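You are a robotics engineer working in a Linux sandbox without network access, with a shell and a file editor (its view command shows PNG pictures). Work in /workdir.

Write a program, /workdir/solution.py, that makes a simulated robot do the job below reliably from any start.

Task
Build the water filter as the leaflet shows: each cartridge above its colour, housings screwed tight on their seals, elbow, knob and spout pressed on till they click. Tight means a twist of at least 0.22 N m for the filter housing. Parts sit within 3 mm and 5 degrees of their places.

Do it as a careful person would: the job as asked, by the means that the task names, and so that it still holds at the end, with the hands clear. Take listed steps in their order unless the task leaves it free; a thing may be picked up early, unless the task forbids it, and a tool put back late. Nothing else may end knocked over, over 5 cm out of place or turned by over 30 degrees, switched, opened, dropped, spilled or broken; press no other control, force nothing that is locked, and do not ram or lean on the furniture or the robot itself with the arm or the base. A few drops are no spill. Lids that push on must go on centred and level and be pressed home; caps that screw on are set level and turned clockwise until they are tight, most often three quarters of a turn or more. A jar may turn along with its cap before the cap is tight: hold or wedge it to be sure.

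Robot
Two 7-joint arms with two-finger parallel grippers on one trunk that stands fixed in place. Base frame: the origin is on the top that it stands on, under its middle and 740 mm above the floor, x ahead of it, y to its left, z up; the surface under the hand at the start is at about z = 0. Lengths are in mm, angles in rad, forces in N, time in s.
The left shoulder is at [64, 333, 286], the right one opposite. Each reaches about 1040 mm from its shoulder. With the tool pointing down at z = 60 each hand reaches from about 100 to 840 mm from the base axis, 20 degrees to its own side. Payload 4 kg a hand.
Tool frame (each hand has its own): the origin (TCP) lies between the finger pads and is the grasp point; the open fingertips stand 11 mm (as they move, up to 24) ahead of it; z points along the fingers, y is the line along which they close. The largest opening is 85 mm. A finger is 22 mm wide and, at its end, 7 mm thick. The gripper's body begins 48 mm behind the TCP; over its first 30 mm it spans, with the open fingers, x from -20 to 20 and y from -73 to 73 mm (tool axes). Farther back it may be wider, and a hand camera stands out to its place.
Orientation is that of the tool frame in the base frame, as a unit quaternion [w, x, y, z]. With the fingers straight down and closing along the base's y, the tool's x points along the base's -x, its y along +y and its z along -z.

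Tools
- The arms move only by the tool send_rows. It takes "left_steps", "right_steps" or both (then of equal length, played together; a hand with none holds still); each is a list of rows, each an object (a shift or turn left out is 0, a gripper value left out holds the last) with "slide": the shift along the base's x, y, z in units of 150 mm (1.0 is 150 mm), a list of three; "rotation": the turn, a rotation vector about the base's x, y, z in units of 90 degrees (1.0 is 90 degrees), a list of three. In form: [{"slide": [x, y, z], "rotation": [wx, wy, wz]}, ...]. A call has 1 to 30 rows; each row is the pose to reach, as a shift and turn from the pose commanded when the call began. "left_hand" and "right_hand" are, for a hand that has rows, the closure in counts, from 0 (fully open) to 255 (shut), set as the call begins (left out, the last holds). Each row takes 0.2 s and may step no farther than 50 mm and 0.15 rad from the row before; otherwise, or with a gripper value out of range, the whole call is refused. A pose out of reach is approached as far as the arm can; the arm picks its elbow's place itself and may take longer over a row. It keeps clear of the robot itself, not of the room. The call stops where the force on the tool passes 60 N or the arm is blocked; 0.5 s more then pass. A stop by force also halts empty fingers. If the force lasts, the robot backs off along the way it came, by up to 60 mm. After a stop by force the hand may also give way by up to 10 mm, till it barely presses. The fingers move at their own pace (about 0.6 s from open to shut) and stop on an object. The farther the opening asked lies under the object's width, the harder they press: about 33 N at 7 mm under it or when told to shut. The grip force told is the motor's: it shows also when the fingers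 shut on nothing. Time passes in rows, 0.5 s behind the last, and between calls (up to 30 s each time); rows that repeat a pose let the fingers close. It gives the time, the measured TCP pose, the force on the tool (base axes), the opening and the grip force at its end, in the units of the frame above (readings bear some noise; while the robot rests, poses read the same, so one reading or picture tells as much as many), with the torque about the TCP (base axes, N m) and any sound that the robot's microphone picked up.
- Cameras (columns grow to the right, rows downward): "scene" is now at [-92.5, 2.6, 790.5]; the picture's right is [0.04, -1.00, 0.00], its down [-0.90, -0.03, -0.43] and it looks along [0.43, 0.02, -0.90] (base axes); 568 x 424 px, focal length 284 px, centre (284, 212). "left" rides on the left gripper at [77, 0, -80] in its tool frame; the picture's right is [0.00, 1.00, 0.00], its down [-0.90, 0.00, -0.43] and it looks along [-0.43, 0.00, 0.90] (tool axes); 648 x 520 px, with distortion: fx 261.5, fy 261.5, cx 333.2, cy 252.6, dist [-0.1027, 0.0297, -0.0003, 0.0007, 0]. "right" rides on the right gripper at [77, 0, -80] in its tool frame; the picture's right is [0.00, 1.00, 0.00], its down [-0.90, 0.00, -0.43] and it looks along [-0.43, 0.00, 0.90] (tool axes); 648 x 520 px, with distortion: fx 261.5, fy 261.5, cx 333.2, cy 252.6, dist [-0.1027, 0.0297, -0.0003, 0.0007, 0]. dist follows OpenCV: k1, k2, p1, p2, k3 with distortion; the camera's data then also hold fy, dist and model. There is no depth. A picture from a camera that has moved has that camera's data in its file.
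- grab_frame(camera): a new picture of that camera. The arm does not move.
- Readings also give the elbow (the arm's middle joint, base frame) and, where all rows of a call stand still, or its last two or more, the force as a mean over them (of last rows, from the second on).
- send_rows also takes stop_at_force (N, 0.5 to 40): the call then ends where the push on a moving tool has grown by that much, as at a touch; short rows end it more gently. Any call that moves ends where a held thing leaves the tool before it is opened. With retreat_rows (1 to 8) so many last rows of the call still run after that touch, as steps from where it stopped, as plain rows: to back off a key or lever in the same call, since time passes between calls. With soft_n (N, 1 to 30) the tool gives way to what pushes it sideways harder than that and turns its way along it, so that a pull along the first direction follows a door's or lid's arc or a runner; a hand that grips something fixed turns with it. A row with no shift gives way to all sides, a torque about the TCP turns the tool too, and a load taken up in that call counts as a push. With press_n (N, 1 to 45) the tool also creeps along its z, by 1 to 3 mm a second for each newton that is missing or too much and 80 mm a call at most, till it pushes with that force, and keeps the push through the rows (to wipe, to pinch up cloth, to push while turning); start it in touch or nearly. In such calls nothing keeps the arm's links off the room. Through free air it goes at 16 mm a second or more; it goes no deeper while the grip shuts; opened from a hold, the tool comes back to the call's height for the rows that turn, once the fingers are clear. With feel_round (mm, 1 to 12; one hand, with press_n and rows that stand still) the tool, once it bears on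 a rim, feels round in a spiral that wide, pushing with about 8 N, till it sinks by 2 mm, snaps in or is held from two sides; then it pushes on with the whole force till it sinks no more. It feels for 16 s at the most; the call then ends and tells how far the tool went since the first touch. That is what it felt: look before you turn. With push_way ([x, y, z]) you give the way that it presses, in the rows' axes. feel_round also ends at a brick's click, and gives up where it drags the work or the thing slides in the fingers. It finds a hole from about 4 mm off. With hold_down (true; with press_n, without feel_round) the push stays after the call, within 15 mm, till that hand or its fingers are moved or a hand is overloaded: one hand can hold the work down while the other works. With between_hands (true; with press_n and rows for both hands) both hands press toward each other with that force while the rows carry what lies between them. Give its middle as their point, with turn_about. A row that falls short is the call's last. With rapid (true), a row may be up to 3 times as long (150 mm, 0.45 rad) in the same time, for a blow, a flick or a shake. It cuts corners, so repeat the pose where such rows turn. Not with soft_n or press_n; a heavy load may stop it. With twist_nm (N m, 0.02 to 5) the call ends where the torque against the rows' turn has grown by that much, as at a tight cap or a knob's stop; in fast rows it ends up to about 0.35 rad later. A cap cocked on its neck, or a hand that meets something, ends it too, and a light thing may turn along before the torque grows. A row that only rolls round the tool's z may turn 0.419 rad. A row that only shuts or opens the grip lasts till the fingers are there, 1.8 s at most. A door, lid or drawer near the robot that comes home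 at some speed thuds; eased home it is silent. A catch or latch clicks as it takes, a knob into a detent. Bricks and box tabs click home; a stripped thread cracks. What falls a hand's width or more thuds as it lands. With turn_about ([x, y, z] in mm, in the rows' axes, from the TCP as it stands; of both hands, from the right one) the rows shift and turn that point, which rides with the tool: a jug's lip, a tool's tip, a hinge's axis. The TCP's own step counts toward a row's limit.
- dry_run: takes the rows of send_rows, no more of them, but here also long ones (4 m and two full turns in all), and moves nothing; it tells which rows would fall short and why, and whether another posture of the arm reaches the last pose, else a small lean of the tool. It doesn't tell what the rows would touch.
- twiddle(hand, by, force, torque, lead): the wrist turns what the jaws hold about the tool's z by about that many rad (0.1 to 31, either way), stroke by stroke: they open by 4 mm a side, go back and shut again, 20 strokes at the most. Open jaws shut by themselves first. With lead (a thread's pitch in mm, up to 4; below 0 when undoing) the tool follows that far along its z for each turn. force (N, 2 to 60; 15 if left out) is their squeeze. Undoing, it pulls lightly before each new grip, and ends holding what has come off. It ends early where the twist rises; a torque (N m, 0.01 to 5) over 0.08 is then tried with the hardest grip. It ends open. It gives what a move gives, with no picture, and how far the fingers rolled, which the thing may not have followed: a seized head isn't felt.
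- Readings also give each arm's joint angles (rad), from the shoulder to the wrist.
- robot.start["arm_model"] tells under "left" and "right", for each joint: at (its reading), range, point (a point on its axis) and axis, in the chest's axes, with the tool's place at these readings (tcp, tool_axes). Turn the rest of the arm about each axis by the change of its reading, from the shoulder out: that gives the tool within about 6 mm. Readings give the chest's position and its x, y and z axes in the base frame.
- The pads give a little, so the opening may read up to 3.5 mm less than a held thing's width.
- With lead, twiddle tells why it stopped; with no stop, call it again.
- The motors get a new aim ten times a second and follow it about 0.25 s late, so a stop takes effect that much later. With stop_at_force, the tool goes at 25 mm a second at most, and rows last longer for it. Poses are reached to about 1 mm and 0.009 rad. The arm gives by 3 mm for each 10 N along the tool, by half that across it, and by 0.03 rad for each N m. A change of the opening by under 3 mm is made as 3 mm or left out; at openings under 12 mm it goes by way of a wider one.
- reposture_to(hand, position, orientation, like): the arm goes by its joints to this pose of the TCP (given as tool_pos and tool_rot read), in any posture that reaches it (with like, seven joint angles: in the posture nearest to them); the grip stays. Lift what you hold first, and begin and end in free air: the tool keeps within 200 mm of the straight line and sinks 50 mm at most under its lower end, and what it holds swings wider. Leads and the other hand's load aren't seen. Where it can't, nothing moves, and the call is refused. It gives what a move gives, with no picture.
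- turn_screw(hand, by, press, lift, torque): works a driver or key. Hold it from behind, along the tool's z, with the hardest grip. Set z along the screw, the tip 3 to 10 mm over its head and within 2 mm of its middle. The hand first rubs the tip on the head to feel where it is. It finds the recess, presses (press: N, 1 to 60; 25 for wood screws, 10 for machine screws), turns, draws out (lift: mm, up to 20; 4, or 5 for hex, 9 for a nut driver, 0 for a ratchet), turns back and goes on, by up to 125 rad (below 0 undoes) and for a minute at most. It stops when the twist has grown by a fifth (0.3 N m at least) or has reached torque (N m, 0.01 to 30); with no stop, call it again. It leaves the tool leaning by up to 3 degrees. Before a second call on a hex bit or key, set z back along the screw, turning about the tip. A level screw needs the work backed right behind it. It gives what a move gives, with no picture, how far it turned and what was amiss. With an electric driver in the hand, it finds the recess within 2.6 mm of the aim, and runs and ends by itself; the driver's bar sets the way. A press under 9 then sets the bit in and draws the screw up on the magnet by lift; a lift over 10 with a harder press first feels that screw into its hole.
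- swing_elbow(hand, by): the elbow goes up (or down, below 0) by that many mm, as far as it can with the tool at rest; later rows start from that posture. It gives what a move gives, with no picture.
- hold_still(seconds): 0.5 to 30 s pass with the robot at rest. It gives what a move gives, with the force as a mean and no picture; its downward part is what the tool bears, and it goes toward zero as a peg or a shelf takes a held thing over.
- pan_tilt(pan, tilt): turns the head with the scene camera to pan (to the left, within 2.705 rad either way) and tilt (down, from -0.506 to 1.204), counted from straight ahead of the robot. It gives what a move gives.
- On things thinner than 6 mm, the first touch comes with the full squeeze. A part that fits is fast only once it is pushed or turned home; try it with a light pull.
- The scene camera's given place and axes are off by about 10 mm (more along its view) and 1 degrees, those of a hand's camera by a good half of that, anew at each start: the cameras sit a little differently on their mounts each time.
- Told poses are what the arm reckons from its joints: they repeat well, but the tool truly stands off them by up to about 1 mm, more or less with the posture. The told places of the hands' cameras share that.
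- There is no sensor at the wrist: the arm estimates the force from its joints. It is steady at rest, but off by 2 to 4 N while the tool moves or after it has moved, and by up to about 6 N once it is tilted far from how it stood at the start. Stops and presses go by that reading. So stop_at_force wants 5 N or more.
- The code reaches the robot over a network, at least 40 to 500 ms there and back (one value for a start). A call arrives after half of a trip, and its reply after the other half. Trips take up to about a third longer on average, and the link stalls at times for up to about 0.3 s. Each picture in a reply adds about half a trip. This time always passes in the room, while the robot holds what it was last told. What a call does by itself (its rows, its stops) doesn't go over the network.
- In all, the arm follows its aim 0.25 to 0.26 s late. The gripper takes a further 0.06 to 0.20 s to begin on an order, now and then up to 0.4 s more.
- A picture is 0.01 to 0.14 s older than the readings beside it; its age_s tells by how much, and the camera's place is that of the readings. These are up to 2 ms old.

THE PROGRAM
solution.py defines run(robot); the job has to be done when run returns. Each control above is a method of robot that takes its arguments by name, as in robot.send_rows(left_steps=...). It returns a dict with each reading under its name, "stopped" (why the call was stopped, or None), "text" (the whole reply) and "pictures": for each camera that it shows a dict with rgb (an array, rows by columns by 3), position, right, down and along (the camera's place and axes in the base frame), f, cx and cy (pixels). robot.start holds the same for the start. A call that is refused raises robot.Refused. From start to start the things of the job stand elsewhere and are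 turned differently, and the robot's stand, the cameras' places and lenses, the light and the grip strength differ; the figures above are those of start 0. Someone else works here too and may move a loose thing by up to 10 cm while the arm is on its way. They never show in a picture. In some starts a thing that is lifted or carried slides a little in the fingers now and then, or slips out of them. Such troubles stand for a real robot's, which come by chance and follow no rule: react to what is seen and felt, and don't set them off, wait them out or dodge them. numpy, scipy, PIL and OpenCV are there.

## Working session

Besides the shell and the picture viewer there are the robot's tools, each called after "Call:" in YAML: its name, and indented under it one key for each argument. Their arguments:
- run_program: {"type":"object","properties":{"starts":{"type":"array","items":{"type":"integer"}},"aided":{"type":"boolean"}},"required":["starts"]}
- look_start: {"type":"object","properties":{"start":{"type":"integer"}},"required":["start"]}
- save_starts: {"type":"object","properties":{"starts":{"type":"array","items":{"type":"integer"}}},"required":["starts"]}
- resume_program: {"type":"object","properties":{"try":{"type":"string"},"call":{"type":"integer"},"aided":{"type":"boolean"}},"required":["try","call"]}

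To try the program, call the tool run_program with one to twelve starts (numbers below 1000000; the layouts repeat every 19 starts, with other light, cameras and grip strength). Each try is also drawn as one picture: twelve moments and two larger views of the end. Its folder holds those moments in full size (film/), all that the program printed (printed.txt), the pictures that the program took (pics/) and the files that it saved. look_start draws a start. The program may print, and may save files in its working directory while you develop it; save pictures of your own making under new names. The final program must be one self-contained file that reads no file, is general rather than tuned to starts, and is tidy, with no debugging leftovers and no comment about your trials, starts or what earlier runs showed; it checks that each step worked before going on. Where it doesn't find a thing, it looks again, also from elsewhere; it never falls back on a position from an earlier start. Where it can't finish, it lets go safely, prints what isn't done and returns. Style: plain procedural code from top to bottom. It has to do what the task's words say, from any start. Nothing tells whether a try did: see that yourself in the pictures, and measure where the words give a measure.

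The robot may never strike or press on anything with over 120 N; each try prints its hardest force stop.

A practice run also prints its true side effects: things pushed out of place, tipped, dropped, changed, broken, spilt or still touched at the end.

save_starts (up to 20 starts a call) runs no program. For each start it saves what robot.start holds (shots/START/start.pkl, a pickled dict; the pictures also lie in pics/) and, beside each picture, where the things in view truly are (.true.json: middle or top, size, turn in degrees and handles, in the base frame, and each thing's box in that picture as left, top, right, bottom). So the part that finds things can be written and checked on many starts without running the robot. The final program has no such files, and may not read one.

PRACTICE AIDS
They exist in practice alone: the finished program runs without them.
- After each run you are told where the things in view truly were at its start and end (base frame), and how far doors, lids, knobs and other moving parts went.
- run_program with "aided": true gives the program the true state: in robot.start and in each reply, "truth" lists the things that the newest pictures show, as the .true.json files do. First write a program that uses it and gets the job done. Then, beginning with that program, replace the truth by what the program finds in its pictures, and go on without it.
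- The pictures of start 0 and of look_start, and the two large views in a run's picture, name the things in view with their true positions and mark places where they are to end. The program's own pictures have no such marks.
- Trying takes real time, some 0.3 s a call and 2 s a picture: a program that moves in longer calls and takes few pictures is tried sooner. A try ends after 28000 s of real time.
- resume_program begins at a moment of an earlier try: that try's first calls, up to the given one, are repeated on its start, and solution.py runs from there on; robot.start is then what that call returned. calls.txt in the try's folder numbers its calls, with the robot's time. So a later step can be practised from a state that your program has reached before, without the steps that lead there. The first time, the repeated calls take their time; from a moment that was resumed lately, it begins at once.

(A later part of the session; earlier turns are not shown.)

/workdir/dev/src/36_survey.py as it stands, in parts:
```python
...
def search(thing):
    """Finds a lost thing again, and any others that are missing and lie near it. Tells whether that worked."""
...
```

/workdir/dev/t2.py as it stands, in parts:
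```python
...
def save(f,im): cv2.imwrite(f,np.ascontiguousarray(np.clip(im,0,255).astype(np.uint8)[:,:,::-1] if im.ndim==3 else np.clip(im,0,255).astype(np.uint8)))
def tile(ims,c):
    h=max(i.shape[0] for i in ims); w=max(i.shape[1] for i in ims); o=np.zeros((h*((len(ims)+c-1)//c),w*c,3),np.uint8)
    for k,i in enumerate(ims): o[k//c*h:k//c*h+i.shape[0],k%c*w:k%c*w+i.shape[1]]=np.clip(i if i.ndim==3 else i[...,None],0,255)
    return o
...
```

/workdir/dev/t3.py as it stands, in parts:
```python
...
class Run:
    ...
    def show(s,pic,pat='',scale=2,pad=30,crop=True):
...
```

View /tmp/a.png

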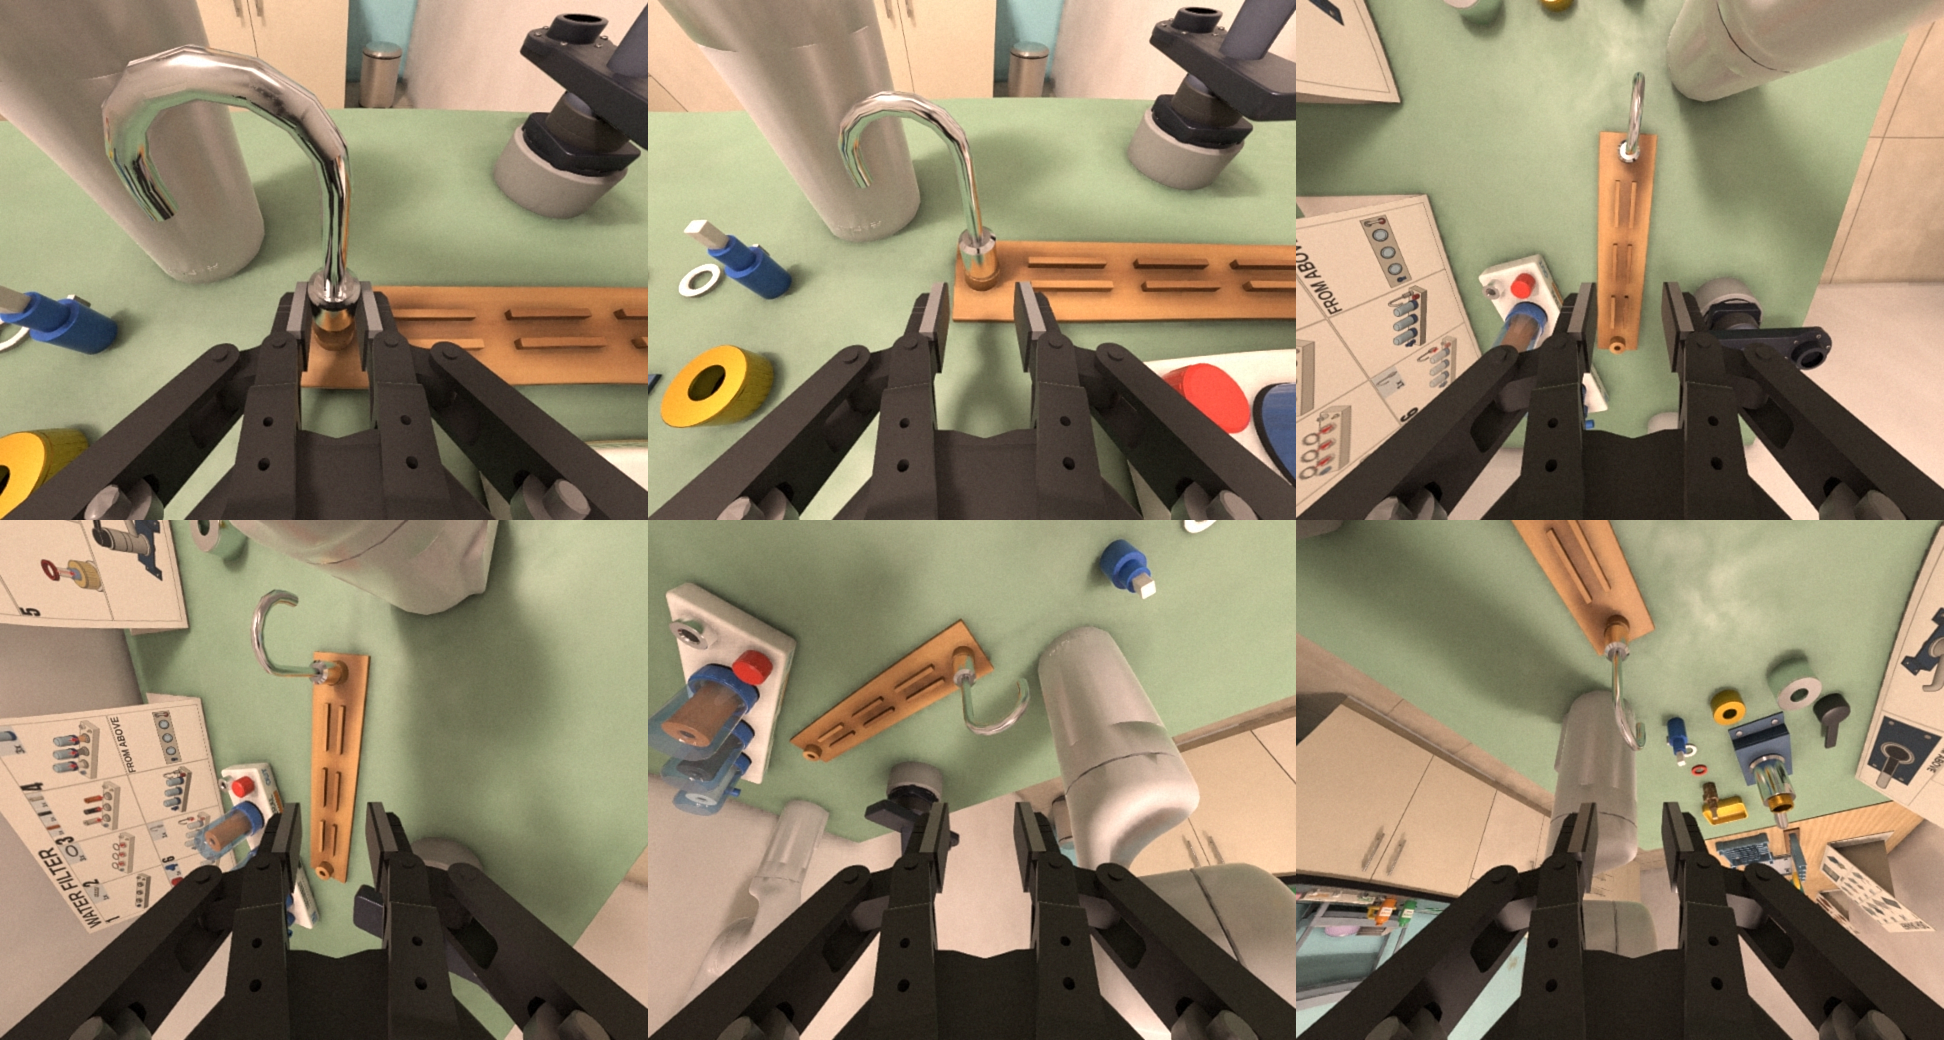

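```bash
cd /workdir; grep -H "confirm spout" runs/0[45]*_start*/dbg.txt runs/06*_start*/dbg.txt | grep "true tilt" | awk '{for(i=1;i<=NF;i++) if($i=="at"){split($(i+1),a,","); z=a[3]}; if (z>70 && z<80) print}' | sed 's#runs/##; s#/dbg.txt:# #' | awk '{print $1,$2,$7,$(NF-4),$(NF-2)}' | awk '{k=$1; a[k]=a[k]" "$3"/"$5} END{for(k in a) print k,a[k]}' | sort | tail -70
```

```text
048_start1  0.53/6 0.61/6 0.62/6 0.72/3
055_start108  0.53/0 0.49/0 0.49/0 0.39/0
065_start134  0.39/5 0.10/5
```

```bash
cd /workdir; for d in runs/0[3-6]*_start*; do [ -f $d/dbg.txt ] && grep -c "confirm spout.*tilt 0.0" $d/dbg.txt | sed "s#^#$d #"; done | awk '$2>0' | wc -l;  grep -H "confirm spout.*tilt 0.0" runs/0[3-6]*_start*/dbg.txt | sed 's#runs/##; s#/dbg.txt:# #' | cut -c1-150 | tail -50; ls runs/065*/dbg.txt | wc -l; grep -H "move spout" runs/065*/dbg.txt | sed 's#runs/##; s#/dbg.txt:# #' | cut -c1-150
```

```text
3
048_start1 2178 p2178 3661.8 confirm spout 0.53 at 142.8,-257.9,76.0 tilt 0.0 yaw -98.7 | err -0.2,0.1,2.0 true tilt 6 yaw -9.0
048_start1 2181 p2181 3666.6 confirm spout 0.61 at 143.9,-263.0,76.0 tilt 0.0 yaw -99.1 | err 0.9,-5.0,2.0 true tilt 6 yaw -9.0
048_start1 2183 p2183 3668.9 confirm spout 0.62 at 138.7,-257.4,76.0 tilt 0.0 yaw -98.8 | err -4.3,0.6,2.0 true tilt 6 yaw -9.0
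055_start108 1136 p1136 2084.8 confirm spout 0.53 at 182.5,245.8,76.0 tilt 0.0 yaw 177.8 | err -0.5,-1.2,1.0 true tilt 0 yaw -90.0
055_start108 1154 p1154 2114.5 confirm spout 0.49 at 183.1,245.8,76.0 tilt 0.0 yaw 179.0 | err 0.1,-1.2,1.0 true tilt 0 yaw -90.0
055_start108 1156 p1156 2116.8 confirm spout 0.49 at 183.0,245.7,76.0 tilt 0.0 yaw 179.0 | err 0.0,-1.3,1.0 true tilt 0 yaw -90.0
055_start108 1159 p1159 2121.1 confirm spout 0.39 at 182.4,246.2,76.6 tilt 0.0 yaw 178.6 | err -0.6,-0.8,1.6 true tilt 0 yaw -90.0
065_start134 1106 p1106 2084.5 confirm spout 0.39 at 146.1,-253.3,76.0 tilt 0.0 yaw -98.4 | err 3.1,3.7,2.0 true tilt 5 yaw -7.0
12
065_start124  912 p912 1601.5 move spout left (0, 45, 0, 270) open 38.0 last True cost 7.3
065_start125  853 p853 1538.6 move spout right (0, 45, 0, 270) open 47.0 last True cost 5.1
065_start126 1126 p1126 2387.9 move spout left (0, 90, 180, 270) open 47.0 last False cost 13.4
065_start126 1153 p1153 2446.5 move spout left (0, 45, 180, 270) open 47.0 last True cost 4.5
065_start127  885 p885 1696.7 move spout right (0, 75, 180, 285) open 32.0 last True cost 10.9
065_start128  856 p856 1563.7 move spout right (0, 45, 0, 270) open 47.0 last True cost 6.6
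065_start129  871 p871 1503.8 move spout right (0, 90, 180, 285) open 47.0 last False cost 16.5
065_start129  909 p909 1578.6 move spout right (0, 45, 0, 270) open 47.0 last True cost 4.9
065_start130 1088 p1088 2117.1 move spout left (0, 90, 180, 270) open 47.0 last False cost 13.5
065_start130 1139 p1139 2211.6 move spout left (0, 90, 180, 270) open 47.0 last False cost 13.7
065_start130 1172 p1172 2283.6 move spout left (0, 45, 180, 270) open 47.0 last True cost 4.6
065_start131  783 p783 1319.1 move spout right (0, 75, 180, 285) open 47.0 last True cost 8.0
065_start132 1065 p1065 1824.8 move spout left (0, 75, 180, 270) open 38.0 last False cost 16.6
065_start132 1101 p1101 1890.1 move spout right (0, 45, 0, 270) open 47.0 last True cost 6.4
065_start132 1172 p1172 2000.4 move spout left (0, 90, 0, 270) open 47.0 last False cost 15.6
065_start132 1213 p1213 2093.3 move spout right (0, 45, 180, 270) open 47.0 last True cost 6.1
065_start133  923 p923 2056.6 move spout right (0, 75, 180, 270) open 47.0 last False cost 13.3
065_start133  979 p979 2190.3 move spout right (0, 45, 0, 270) open 47.0 last True cost 5.0
065_start134  984 p984 1819.4 move spout left (19, np.int64(0)) open 23.8 last False cost 10.2
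065_start134 1046 p1046 1944.5 move spout right (0, 60, 180, 270) open 47.0 last False cost 21.8
065_start134 1160 p1160 2170.7 move spout right (15, np.int64(0)) open 23.8 last False cost 14.3
065_start135 1217 p1217 2235.2 move spout right (0, 45, 0, 270) open 47.0 last True cost 5.0
```

```bash
cd /workdir; cat > /tmp/s.py <<'E'
import glob,re,numpy as np
rows=[]
for f in sorted(glob.glob('runs/0[4-6]*_start*/dbg.txt')):
    L=open(f).read().split('\n')
    for i,l in enumerate(L):
        if ' SLID ' in l and 'err' in l:
            p=L[i-1]
            m=re.search(r'SLID (.*?) ([\d.-]+) at ([-\d.,]+) tilt.*err ([-\d.,]+)',l); q=re.search(r'held (\d+) prior (.*?) ([\d.-]+) at ([-\d.,]+) tilt.*err ([-\d.,]+)',p)
            if not(m and q): continue
            v=lambda s:np.array(s.split(','),float)
            rows.append((f[5:-8],l.split()[0],m[1],int(q[1]),float(q[3]),float(m[2]),np.linalg.norm(v(m[3])-v(q[4])),np.linalg.norm(v(q[5])),np.linalg.norm(v(m[4]))))
print(len(rows))
for r in sorted(rows,key=lambda r:r[5]):
    if r[5]<0.6 or r[8]>4: print('%s %s %s n%d un %.2f sh %.2f move %.1f err %.1f -> %.1f'%r)
E
python /tmp/s.py
```

```text
440
050_start61 873 housing n16 un 0.20 sh 0.32 move 4.1 err 29.6 -> 25.6
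065_start135 766 knob n105 un 0.00 sh 0.32 move 21.5 err 1.0 -> 21.4
050_start74 290 black cartridge n16 un 0.19 sh 0.33 move 7.4 err 20.1 -> 16.7
050_start12 450 housing n16 un 0.08 sh 0.34 move 13.0 err 19.8 -> 7.0
065_start126 1168 spout n105 un 0.26 sh 0.36 move 17.6 err 2.5 -> 19.4
050_start61 943 housing n16 un 0.25 sh 0.37 move 1.1 err 26.5 -> 25.8
065_start134 999 spout n105 un 0.25 sh 0.40 move 6.7 err 7.7 -> 5.1
048_start11 734 knob n27 un 0.00 sh 0.41 move 5.8 err 0.3 -> 5.9
065_start126 1180 spout n105 un 0.22 sh 0.41 move 18.5 err 19.6 -> 37.2
050_start64 585 housing n16 un 0.19 sh 0.42 move 8.0 err 171.3 -> 170.0
050_start64 323 black cartridge n16 un 0.17 sh 0.43 move 9.6 err 25.1 -> 24.0
050_start74 293 black cartridge n16 un 0.27 sh 0.46 move 13.8 err 16.2 -> 2.7
052_start16 433 white cartridge n105 un 0.40 sh 0.50 move 0.4 err 1.4 -> 1.4
052_start10 426 housing n23 un 0.33 sh 0.51 move 8.7 err 16.0 -> 7.3
052_start10 935 spout n23 un 0.44 sh 0.52 move 1.5 err 2.9 -> 4.2
065_start132 1260 spout n23 un 0.18 sh 0.53 move 8.3 err 5.3 -> 3.4
048_start16 393 white cartridge n27 un 0.23 sh 0.54 move 6.0 err 8.3 -> 9.0
050_start61 1051 housing n16 un 0.34 sh 0.54 move 4.8 err 3.9 -> 2.5
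052_start38 291 white cartridge n23 un 0.46 sh 0.54 move 2.6 err 1.5 -> 2.2
065_start126 1144 spout n23 un 0.42 sh 0.54 move 0.6 err 1.0 -> 1.5
050_start12 775 elbow n16 un 0.13 sh 0.55 move 6.2 err 9.1 -> 3.8
065_start133 324 orange cartridge n23 un 0.19 sh 0.55 move 11.9 err 13.9 -> 3.3
052_start8 875 spout n23 un 0.39 sh 0.57 move 1.0 err 1.0 -> 1.7
046_start6 988 spout n27 un 0.40 sh 0.58 move 6.1 err 2.5 -> 8.1
050_start12 302 black cartridge n16 un 0.32 sh 0.58 move 2.5 err 2.4 -> 1.6
050_start64 696 elbow n16 un 0.41 sh 0.58 move 1.1 err 2.7 -> 3.3
065_start132 1203 spout n23 un 0.45 sh 0.58 move 2.8 err 8.4 -> 5.7
052_start18 1037 spout n23 un 0.50 sh 0.59 move 1.0 err 0.7 -> 0.4
054_start12 163 spout n23 un 0.49 sh 0.59 move 0.4 err 0.4 -> 0.5
065_start126 1191 spout n23 un 0.44 sh 0.60 move 0.5 err 43.6 -> 43.7
050_start64 326 black cartridge n16 un 0.45 sh 0.61 move 0.8 err 23.1 -> 23.7
050_start64 332 black cartridge n16 un 0.33 sh 0.61 move 5.2 err 10.3 -> 5.2
065_start129 302 black cartridge n23 un 0.50 sh 0.62 move 5.3 err 1.4 -> 4.1
050_start64 595 housing n16 un 0.23 sh 0.63 move 7.5 err 5.6 -> 4.4
046_start6 944 spout n27 un 0.47 sh 0.64 move 0.7 err 5.7 -> 6.1
052_start17 740 spout n23 un 0.48 sh 0.64 move 4.3 err 3.0 -> 6.1
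046_start6 960 spout n27 un 0.47 sh 0.65 move 1.1 err 6.1 -> 5.0
048_start16 603 housing n27 un 0.40 sh 0.66 move 3.1 err 2.0 -> 4.4
052_start16 574 housing n23 un 0.57 sh 0.67 move 2.5 err 2.5 -> 4.6
055_start103 943 spout n23 un 0.54 sh 0.68 move 9.7 err 1.0 -> 10.6
065_start124 810 elbow n23 un 0.35 sh 0.68 move 1.9 err 6.8 -> 6.3
046_start8 926 spout n16 un 0.50 sh 0.71 move 6.3 err 2.4 -> 8.5
048_start0 303 white cartridge n10 un 0.53 sh 0.71 move 4.7 err 4.3 -> 4.1
048_start0 871 spout n1 un 0.56 sh 0.71 move 4.1 err 1.3 -> 4.2
046_start6 939 spout n1 un 0.55 sh 0.73 move 0.5 err 4.4 -> 4.9
052_start6 547 orange cartridge n23 un 0.62 sh 0.74 move 3.9 err 2.5 -> 4.2
048_start2 871 spout n4 un 0.50 sh 0.75 move 4.4 err 2.9 -> 6.8
055_start103 955 spout n23 un 0.59 sh 0.75 move 0.8 err 10.3 -> 9.7
055_start111 775 elbow n23 un 0.58 sh 0.75 move 4.4 err 0.5 -> 4.8
065_start132 1206 spout n23 un 0.65 sh 0.75 move 2.2 err 5.5 -> 6.6
050_start12 333 orange cartridge n16 un 0.64 sh 0.76 move 2.8 err 2.1 -> 4.1
065_start133 719 housing n23 un 0.67 sh 0.78 move 2.8 err 1.7 -> 4.3
065_start124 813 elbow n23 un 0.67 sh 0.79 move 1.0 err 5.7 -> 6.0
048_start12 508 housing n7 un 0.32 sh 0.80 move 5.4 err 2.7 -> 4.2
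050_start15 654 elbow n1 un 0.71 sh 0.81 move 0.5 err 4.5 -> 4.8
046_start14 865 spout n4 un 0.61 sh 0.82 move 6.8 err 1.4 -> 8.2
065_start130 680 housing n1 un 0.68 sh 0.83 move 1.5 err 3.9 -> 5.1
048_start11 866 spout n1 un 0.52 sh 0.84 move 5.7 err 1.1 -> 4.8
046_start17 866 spout n1 un 0.68 sh 0.86 move 4.8 err 1.0 -> 4.7
065_start130 821 housing n1 un 0.65 sh 0.86 move 2.2 err 2.9 -> 4.3
065_start126 622 housing n1 un 0.76 sh 0.87 move 1.2 err 3.9 -> 5.0
050_start15 386 housing n1 un 0.37 sh 0.92 move 2.3 err 5.2 -> 4.3
048_start15 509 housing n1 un 0.21 sh 0.97 move 2.5 err 6.2 -> 4.0
```

```bash
cd /workdir/dev; cat > /tmp/v.py <<'E'
exec(open('/workdir/dev/t3.py').read())
ims=[]
r=Run('065_start126')
for p in (1166,1168): ims.append(r.show(p,'prior|looks',1,crop=False))
ims.append(r.show(1168,'SLID',1,crop=False))
r=Run('065_start135')
for p,pat in ((764,'looks'),(766,'prior'),(766,'SLID')): ims.append(r.show(p,pat,1,crop=False))
save('/tmp/a.png',tile(ims,3))
E
python /tmp/v.py; sed -n '/^ 7[4-9][0-9] /p;/^ 8[0-9][0-9] /p' ../runs/065_start135/dbg.txt | grep -v guess | cut -c1-190 | head -50
```

```text
 742 p710 1410.0   twiddle left {'by': 1.5707963267948966} p [364.5, -25.1, 124.9] F [0.5, 0.1, 1.9] w 64.4  the twist at the wrist rose to the torque asked for 0.035
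 743 p710 1411.8   send_rows left {'left_hand': 255} p [364.7, -25.2, 125.1] F [2.3, 1.6, 1.5] w 50.4   
 745 p710 1415.2 wrench 0.99
 747 p747 1416.9 confirm filter base 0.83 at 365.8,59.3,25.0 tilt 0.0 yaw -0.5 | err 0.8,-0.7,-0.0 true tilt 0 yaw -90.0
 747 p747 1416.9 seated housing 0.00 at 365.0,-25.7,85.0 tilt 0.0 yaw 59.5 | err -0.0,-0.7,0.0 true tilt 0 yaw 138.0
 747 p747 1416.9 move knob left (0, 0, 0, 0) open 50.0 last True cost 1.1
 753 p753 1426.9 confirm knob 1.00 at 150.9,-190.8,11.5 tilt 0.0 yaw 3.0 | err 0.9,0.2,-0.5 true tilt 0 yaw 132.0
 755 p755 1429.1 confirm knob 1.00 at 149.9,-191.7,11.5 tilt 0.0 yaw 0.1 | err -0.1,-0.7,-0.5 true tilt 0 yaw 132.0
 757 p755 1433.0   send_rows left {'left_hand': 255} p [150.7, -192.0, 30.8] F [-0.4, 0.4, 2.6] w 26.8   
 758 p758 1433.0 confirm knob 1.00 at 150.3,-192.3,11.7 tilt 0.3 yaw 0.1 | err -0.7,-0.3,-0.3 true tilt 0 yaw 132.0
 758 p758 1433.0 looks knob 0.00 at 150.1,-192.4,11.5 tilt 0.3 yaw 0.1 | err -0.9,-0.4,-0.5 true tilt 0 yaw 132.0
 760 p760 1435.7 held 1 prior knob 1.00 at 150.0,-192.3,62.3 tilt 0.3 yaw 0.1 | err -1.0,-1.3,0.3 true tilt 0 yaw 132.0
 763 p763 1439.2 held 1 prior knob 1.00 at 339.7,-83.2,85.5 tilt 0.3 yaw 29.2 | err -0.3,-0.2,-0.5 true tilt 0 yaw 161.0
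 763 p763 1439.2 confirm filter base 0.73 at 365.0,59.0,25.0 tilt 0.0 yaw -0.4 | err -0.0,-1.0,-0.0 true tilt 0 yaw -90.0
 766 p766 1442.7 held 105 prior knob 0.00 at 339.4,-83.7,70.6 tilt 0.4 yaw 29.7 | err 0.4,-0.7,0.6 true tilt 0 yaw 161.0
 766 p766 1442.7 SLID knob 0.32 at 331.2,-97.6,56.4 tilt 0.3 yaw 29.7 | err -7.8,-14.6,-13.6 true tilt 0 yaw 161.0
 766 p766 1442.7 confirm filter base 0.62 at 365.0,59.2,25.0 tilt 0.0 yaw -0.1 | err 0.0,-0.8,-0.0 true tilt 0 yaw -90.0
 770 p766 1455.3   send_rows left {'press_n': 16} p [350.9, -68.5, 74.3] F [2.7, 5.9, 11.9] w 26.8   
 771 p766 1457.6   send_rows left {'press_n': 22} p [351.4, -68.2, 69.7] F [1.6, 8.8, 22.1] w 26.8   
 772 p766 1459.9   send_rows left {'press_n': 28} p [351.5, -68.3, 69.7] F [0.4, 10.4, 27.8] w 26.8   
 775 p766 1464.6   send_rows left {'left_hand': 255} p [348.1, -70.1, 106.4] F [0.6, 1.3, 0.6] w 0.0   
 777 p766 1468.1   send_rows left {'press_n': 20} p [338.4, -88.6, 76.8] F [-3.2, -1.0, 15.4] w 0.0   
 778 p766 1470.5   send_rows left {'press_n': 30} p [336.9, -90.8, 73.4] F [-6.6, -0.4, 30.6] w 0.0   
 779 p766 1472.8   send_rows left {'press_n': 40} p [337.0, -90.9, 73.4] F [-8.2, 2.5, 39.9] w 0.0   
 782 p766 1477.3 SETBACK the knob did not click
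 783 p766 1479.3 move knob left (0, 20, 180, 0) open 50.0 last True cost 2.0
 787 p787 1484.7 confirm knob 0.39 at 338.8,-78.8,49.5 tilt 0.0 yaw 29.8 | err -11.2,-13.8,-1.5 true tilt 39 yaw 153.0
 787 p787 1484.7 SETBACK the knob is not where it was
 827 p827 1546.4 confirm filter base 0.87 at 365.3,59.5,25.0 tilt 0.0 yaw -0.5 | err 0.3,-0.5,-0.0 true tilt 0 yaw -90.0
 827 p827 1546.4 confirm seal board 0.89 at 236.6,34.5,12.0 tilt 0.0 yaw -5.0 | err -0.4,-0.5,-0.0 true tilt 0 yaw -95.0
 827 p827 1546.4 confirm elbow 0.86 at 135.7,153.4,8.6 tilt 90.5 yaw 164.9 | err -0.3,0.4,0.6 true tilt 90 yaw 165.0
 827 p827 1546.4 confirm spout 0.55 at 139.1,-26.5,9.0 tilt 96.2 yaw 128.0 | err 1.1,-1.5,-0.0 true tilt 94 yaw 48.0
 827 p827 1546.4 taken 1.63 True knob 0.00 at 349.9,-66.8,50.1 tilt 35.6 yaw -179.1 | err -0.1,-1.8,-0.9 true tilt 39 yaw 153.0
 827 p827 1546.4 refound knob 1.00 at 349.9,-66.8,50.1 tilt 35.6 yaw -179.1 | err -0.1,-1.8,-0.9 true tilt 39 yaw 153.0
 827 p827 1546.4 move knob left (1, 45, 180, 0) open 41.0 last True cost 7.6
 838 p838 1587.7 confirm knob 0.47 at 350.0,-67.5,50.1 tilt 35.6 yaw -178.9 | err 0.0,-2.5,-0.9 true tilt 39 yaw 153.0
 840 p840 1589.9 confirm knob 0.00 at 350.0,-67.5,50.1 tilt 35.6 yaw -178.9 | err 0.0,-2.5,-0.9 true tilt 39 yaw 153.0
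 840 p840 1589.9 SETBACK the knob is not where it was
 888 p888 1663.7 confirm filter base 0.88 at 365.3,59.8,25.0 tilt 0.0 yaw -0.5 | err 0.3,-0.2,-0.0 true tilt 0 yaw -90.0
 888 p888 1663.7 confirm seal board 0.92 at 236.6,35.0,12.0 tilt 0.0 yaw -5.0 | err -0.4,0.0,-0.0 true tilt 0 yaw -95.0
 888 p888 1663.7 confirm elbow 0.92 at 135.5,153.6,8.6 tilt 90.5 yaw 165.4 | err -0.5,0.6,0.6 true tilt 90 yaw 165.0
 888 p888 1663.7 confirm spout 0.59 at 138.3,-25.5,8.8 tilt 96.6 yaw 126.9 | err 0.3,-0.5,-0.2 true tilt 94 yaw 48.0
 888 p888 1663.7 taken 1.67 True knob 0.00 at 350.0,-66.6,50.8 tilt 35.5 yaw -143.4 | err -0.0,-1.6,-0.2 true tilt 39 yaw 153.0
 888 p888 1663.7 refound knob 1.00 at 350.0,-66.6,50.8 tilt 35.5 yaw -143.4 | err -0.0,-1.6,-0.2 true tilt 39 yaw 153.0
 888 p888 1663.7 move knob left (1, 45, 180, 0) open 35.0 last True cost 9.3
 899 p899 1699.4 confirm knob 0.87 at 349.9,-67.6,50.8 tilt 35.6 yaw -143.0 | err -0.1,-2.6,-0.2 true tilt 39 yaw 153.0Traceback (most recent call last):
  File "/tmp/v.py", line 7, in <module>
    for p,pat in ((764,'looks'),(766,'prior'),(766,'SLID')): ims.append(r.show(p,pat,1,crop=False))
                                                                        ~~~~~~^^^^^^^^^^^^^^^^^^^^
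  File "<string>", line 32, in show
  File "<string>", line 21, in view
ValueError: not enough values to unpack (expected 1, got 0)
```

View /tmp/a.png

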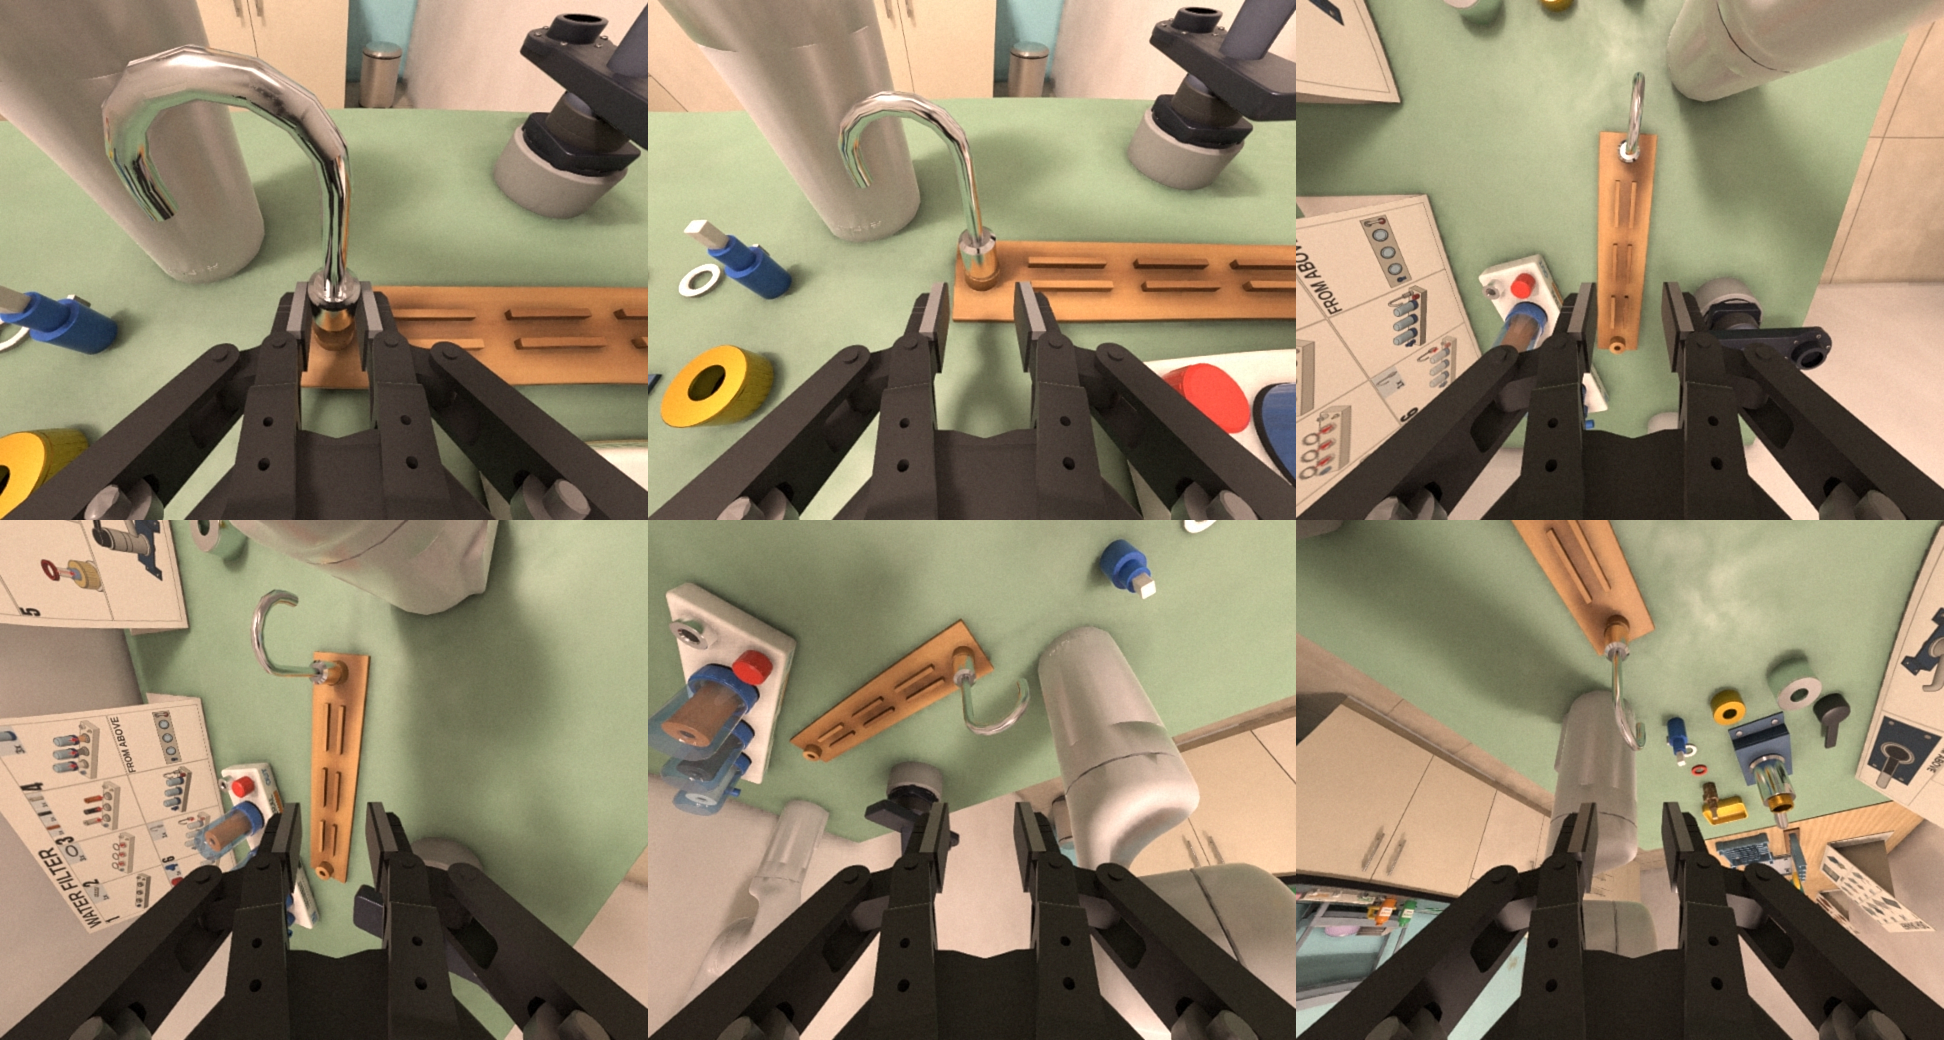

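```bash
cd /workdir/dev; sed -i "s/(764,'looks')/(763,'prior')/" /tmp/v.py; python /tmp/v.py; sed -n 1,102p src/30_pictures.py
```

```text
# ---------------------------------------------------------------- pictures

MOUNT = shift(77, 0, -80) @ turn("y", -25.45) @ turn("z", 90)  # a hand camera's nominal place in the tool's frame
COARSE = 3  # pixels to a cell of the picture of the robot itself


def ramp(values, low, high):
    return np.clip((values - low) / (high - low), 0, 1)


def robot_balls():
    """Spheres that fill the whole robot as it stands now."""
    balls = []
    for hand in HANDS:
        tool, points, axes = forward(hand, joints_of(hand))
        centres, radii = arm_balls(points, axes)
        own = np.vstack([hand_balls(width_of(hand)), [(0, y, -55, 13) for y in (-18, -9, 0, 9, 18)]])
        own = own[np.linalg.norm(own[:, :3] - MOUNT[:3, 3], axis=1) > own[:, 3] + 30]
        balls += [np.c_[centres[0], radii + 8], [[*points[0, 1], 75]],
                  np.c_[place(tool_pose(hand), own[:, :3]), np.maximum(own[:, 3], 2) + 1]]
    balls.append([(60, y, z, 52) for y in (330, -330) for z in range(35, 330, 35)])
    balls.append([(0, 0, 35, 52), (0, 0, 70, 50), (52, 0, 98, 30)])
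    balls.append([(15 - z / 4, 0, z, 34) for z in range(100, 700, 35)])
    return np.vstack(balls)


def make_view(camera, picture):
    """A picture with its camera, and its colours as they differ from the mat's."""
    told = shift(*picture["position"])
    told[:3, :3] = Rotation.from_matrix(np.array([picture["right"], picture["down"], picture["along"]]).T).as_matrix()
    tool = tool_pose(camera) if camera in HANDS else None
    if camera in HANDS:
        told[:3, 3] = tool[:3, 3] + told[:3, :3] @ MOUNT[:3, :3].T @ MOUNT[:3, 3]
    logs = np.log(cv2.GaussianBlur(picture["rgb"].astype(np.float32), (0, 0), 0.8) + 6)
    light, red, blue = logs[..., 1], logs[..., 0] - logs[..., 1], logs[..., 2] - logs[..., 1]
    green = np.where(light > 4, -np.maximum(red, blue), -1)
    mat = green > np.percentile(green, 93) - 0.06
    S.tints[camera].append([np.median(red[mat]), np.median(blue[mat])])
    tint = np.median(S.tints[camera], 0)
    colour = np.dstack([light - np.median(light[mat]), red - tint[0], blue - tint[1]]).astype(np.float32)
    held = [(thing, tool_pose(hand) @ thing.in_hand) for hand, thing in S.held.items() if thing]
    return Record(camera=camera, told=told, colour=colour, rgb=picture["rgb"], robot=robot_balls(), shade=None,
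                  tool=tool,  #dev
                  held=held, focus=np.array([picture["f"], picture.get("fy", picture["f"])]),
                  centre=np.array([picture["cx"], picture["cy"]]), dist=np.array(picture.get("dist", np.zeros(5))))


def look(camera):
    return make_view(camera, S.robot.grab_frame(camera=camera)["pictures"][camera])


def eye(view):
    """The camera's pose, corrected for how it sits on its mount."""
    return view.told @ twist(S.mounts[view.camera])


def pixels(view, local):
    """Where points given in the camera's frame lie in the picture."""
    depth = np.maximum(local[..., 2], 1e-3)
    x, y = np.clip(local[..., 0] / depth, -3, 3), np.clip(local[..., 1] / depth, -3, 3)
    k1, k2, p1, p2, k3 = (float(k) for k in view.dist)
    r = x * x + y * y
    scale = 1 + r * (k1 + r * (k2 + r * k3))
    bent = [x * scale + 2 * p1 * x * y + p2 * (r + 2 * x * x), y * scale + p1 * (r + 2 * y * y) + 2 * p2 * x * y]
    return np.stack([v * float(f) + float(c) for v, f, c in zip(bent, view.focus, view.centre)], -1)


def sample(image, spots, outside=cv2.BORDER_REPLICATE):
    """The image's values at these pixels."""
    flat = spots.reshape(len(spots), -1, 2).astype(np.float32)
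    values = cv2.remap(image, flat, None, cv2.INTER_LINEAR, borderMode=outside)
    return values.reshape(spots.shape[:-1] + image.shape[2:])


def shade(view):
    """For each cell of the picture, how far the camera sees before the robot is in the way."""
    if view.shade is None:
        rows, columns = np.mgrid[:view.rgb.shape[0]:COARSE, :view.rgb.shape[1]:COARSE]
        lens = np.array([[view.focus[0], 0, view.centre[0]], [0, view.focus[1], view.centre[1]], [0, 0, 1]])
        flat = cv2.undistortPoints(np.dstack([columns, rows]).reshape(-1, 1, 2).astype(float), lens, view.dist)[:, 0]
        rays = unit(np.c_[flat, np.ones(len(flat))]).astype(np.float32)
        reach = np.full(len(rays), 5000, np.float32)
        for centre, radius in zip(place(inverse(eye(view)), view.robot[:, :3]), view.robot[:, 3]):
            limit = centre @ centre - radius ** 2
            if limit > 0 and centre[2] > -radius:
                along = rays @ centre.astype(np.float32)
                hit = np.flatnonzero(along > np.sqrt(limit))
                reach[hit] = np.minimum(reach[hit], along[hit] - np.sqrt(np.maximum(along[hit] ** 2 - limit, 0)))
        view.shade = cv2.erode(reach.reshape(rows.shape), np.ones((3, 3)))
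    return view.shade


def sight(view, points):
    """Where points lie in the picture, and whether the camera sees them past the robot."""
    local = place(inverse(eye(view)).astype(points.dtype), points)
    spots = pixels(view, local)
    cells = (spots / COARSE).reshape(len(spots), -1, 2).astype(np.float32)
    reach = cv2.remap(shade(view), cells, None, cv2.INTER_NEAREST)
    inside = ((spots > 3) & (spots < np.array(view.rgb.shape[1::-1]) - 4)).all(-1) & (local[..., 2] > 10)
    return spots, inside & (reach.reshape(inside.shape) ** 2 > (local * local).sum(-1))
```

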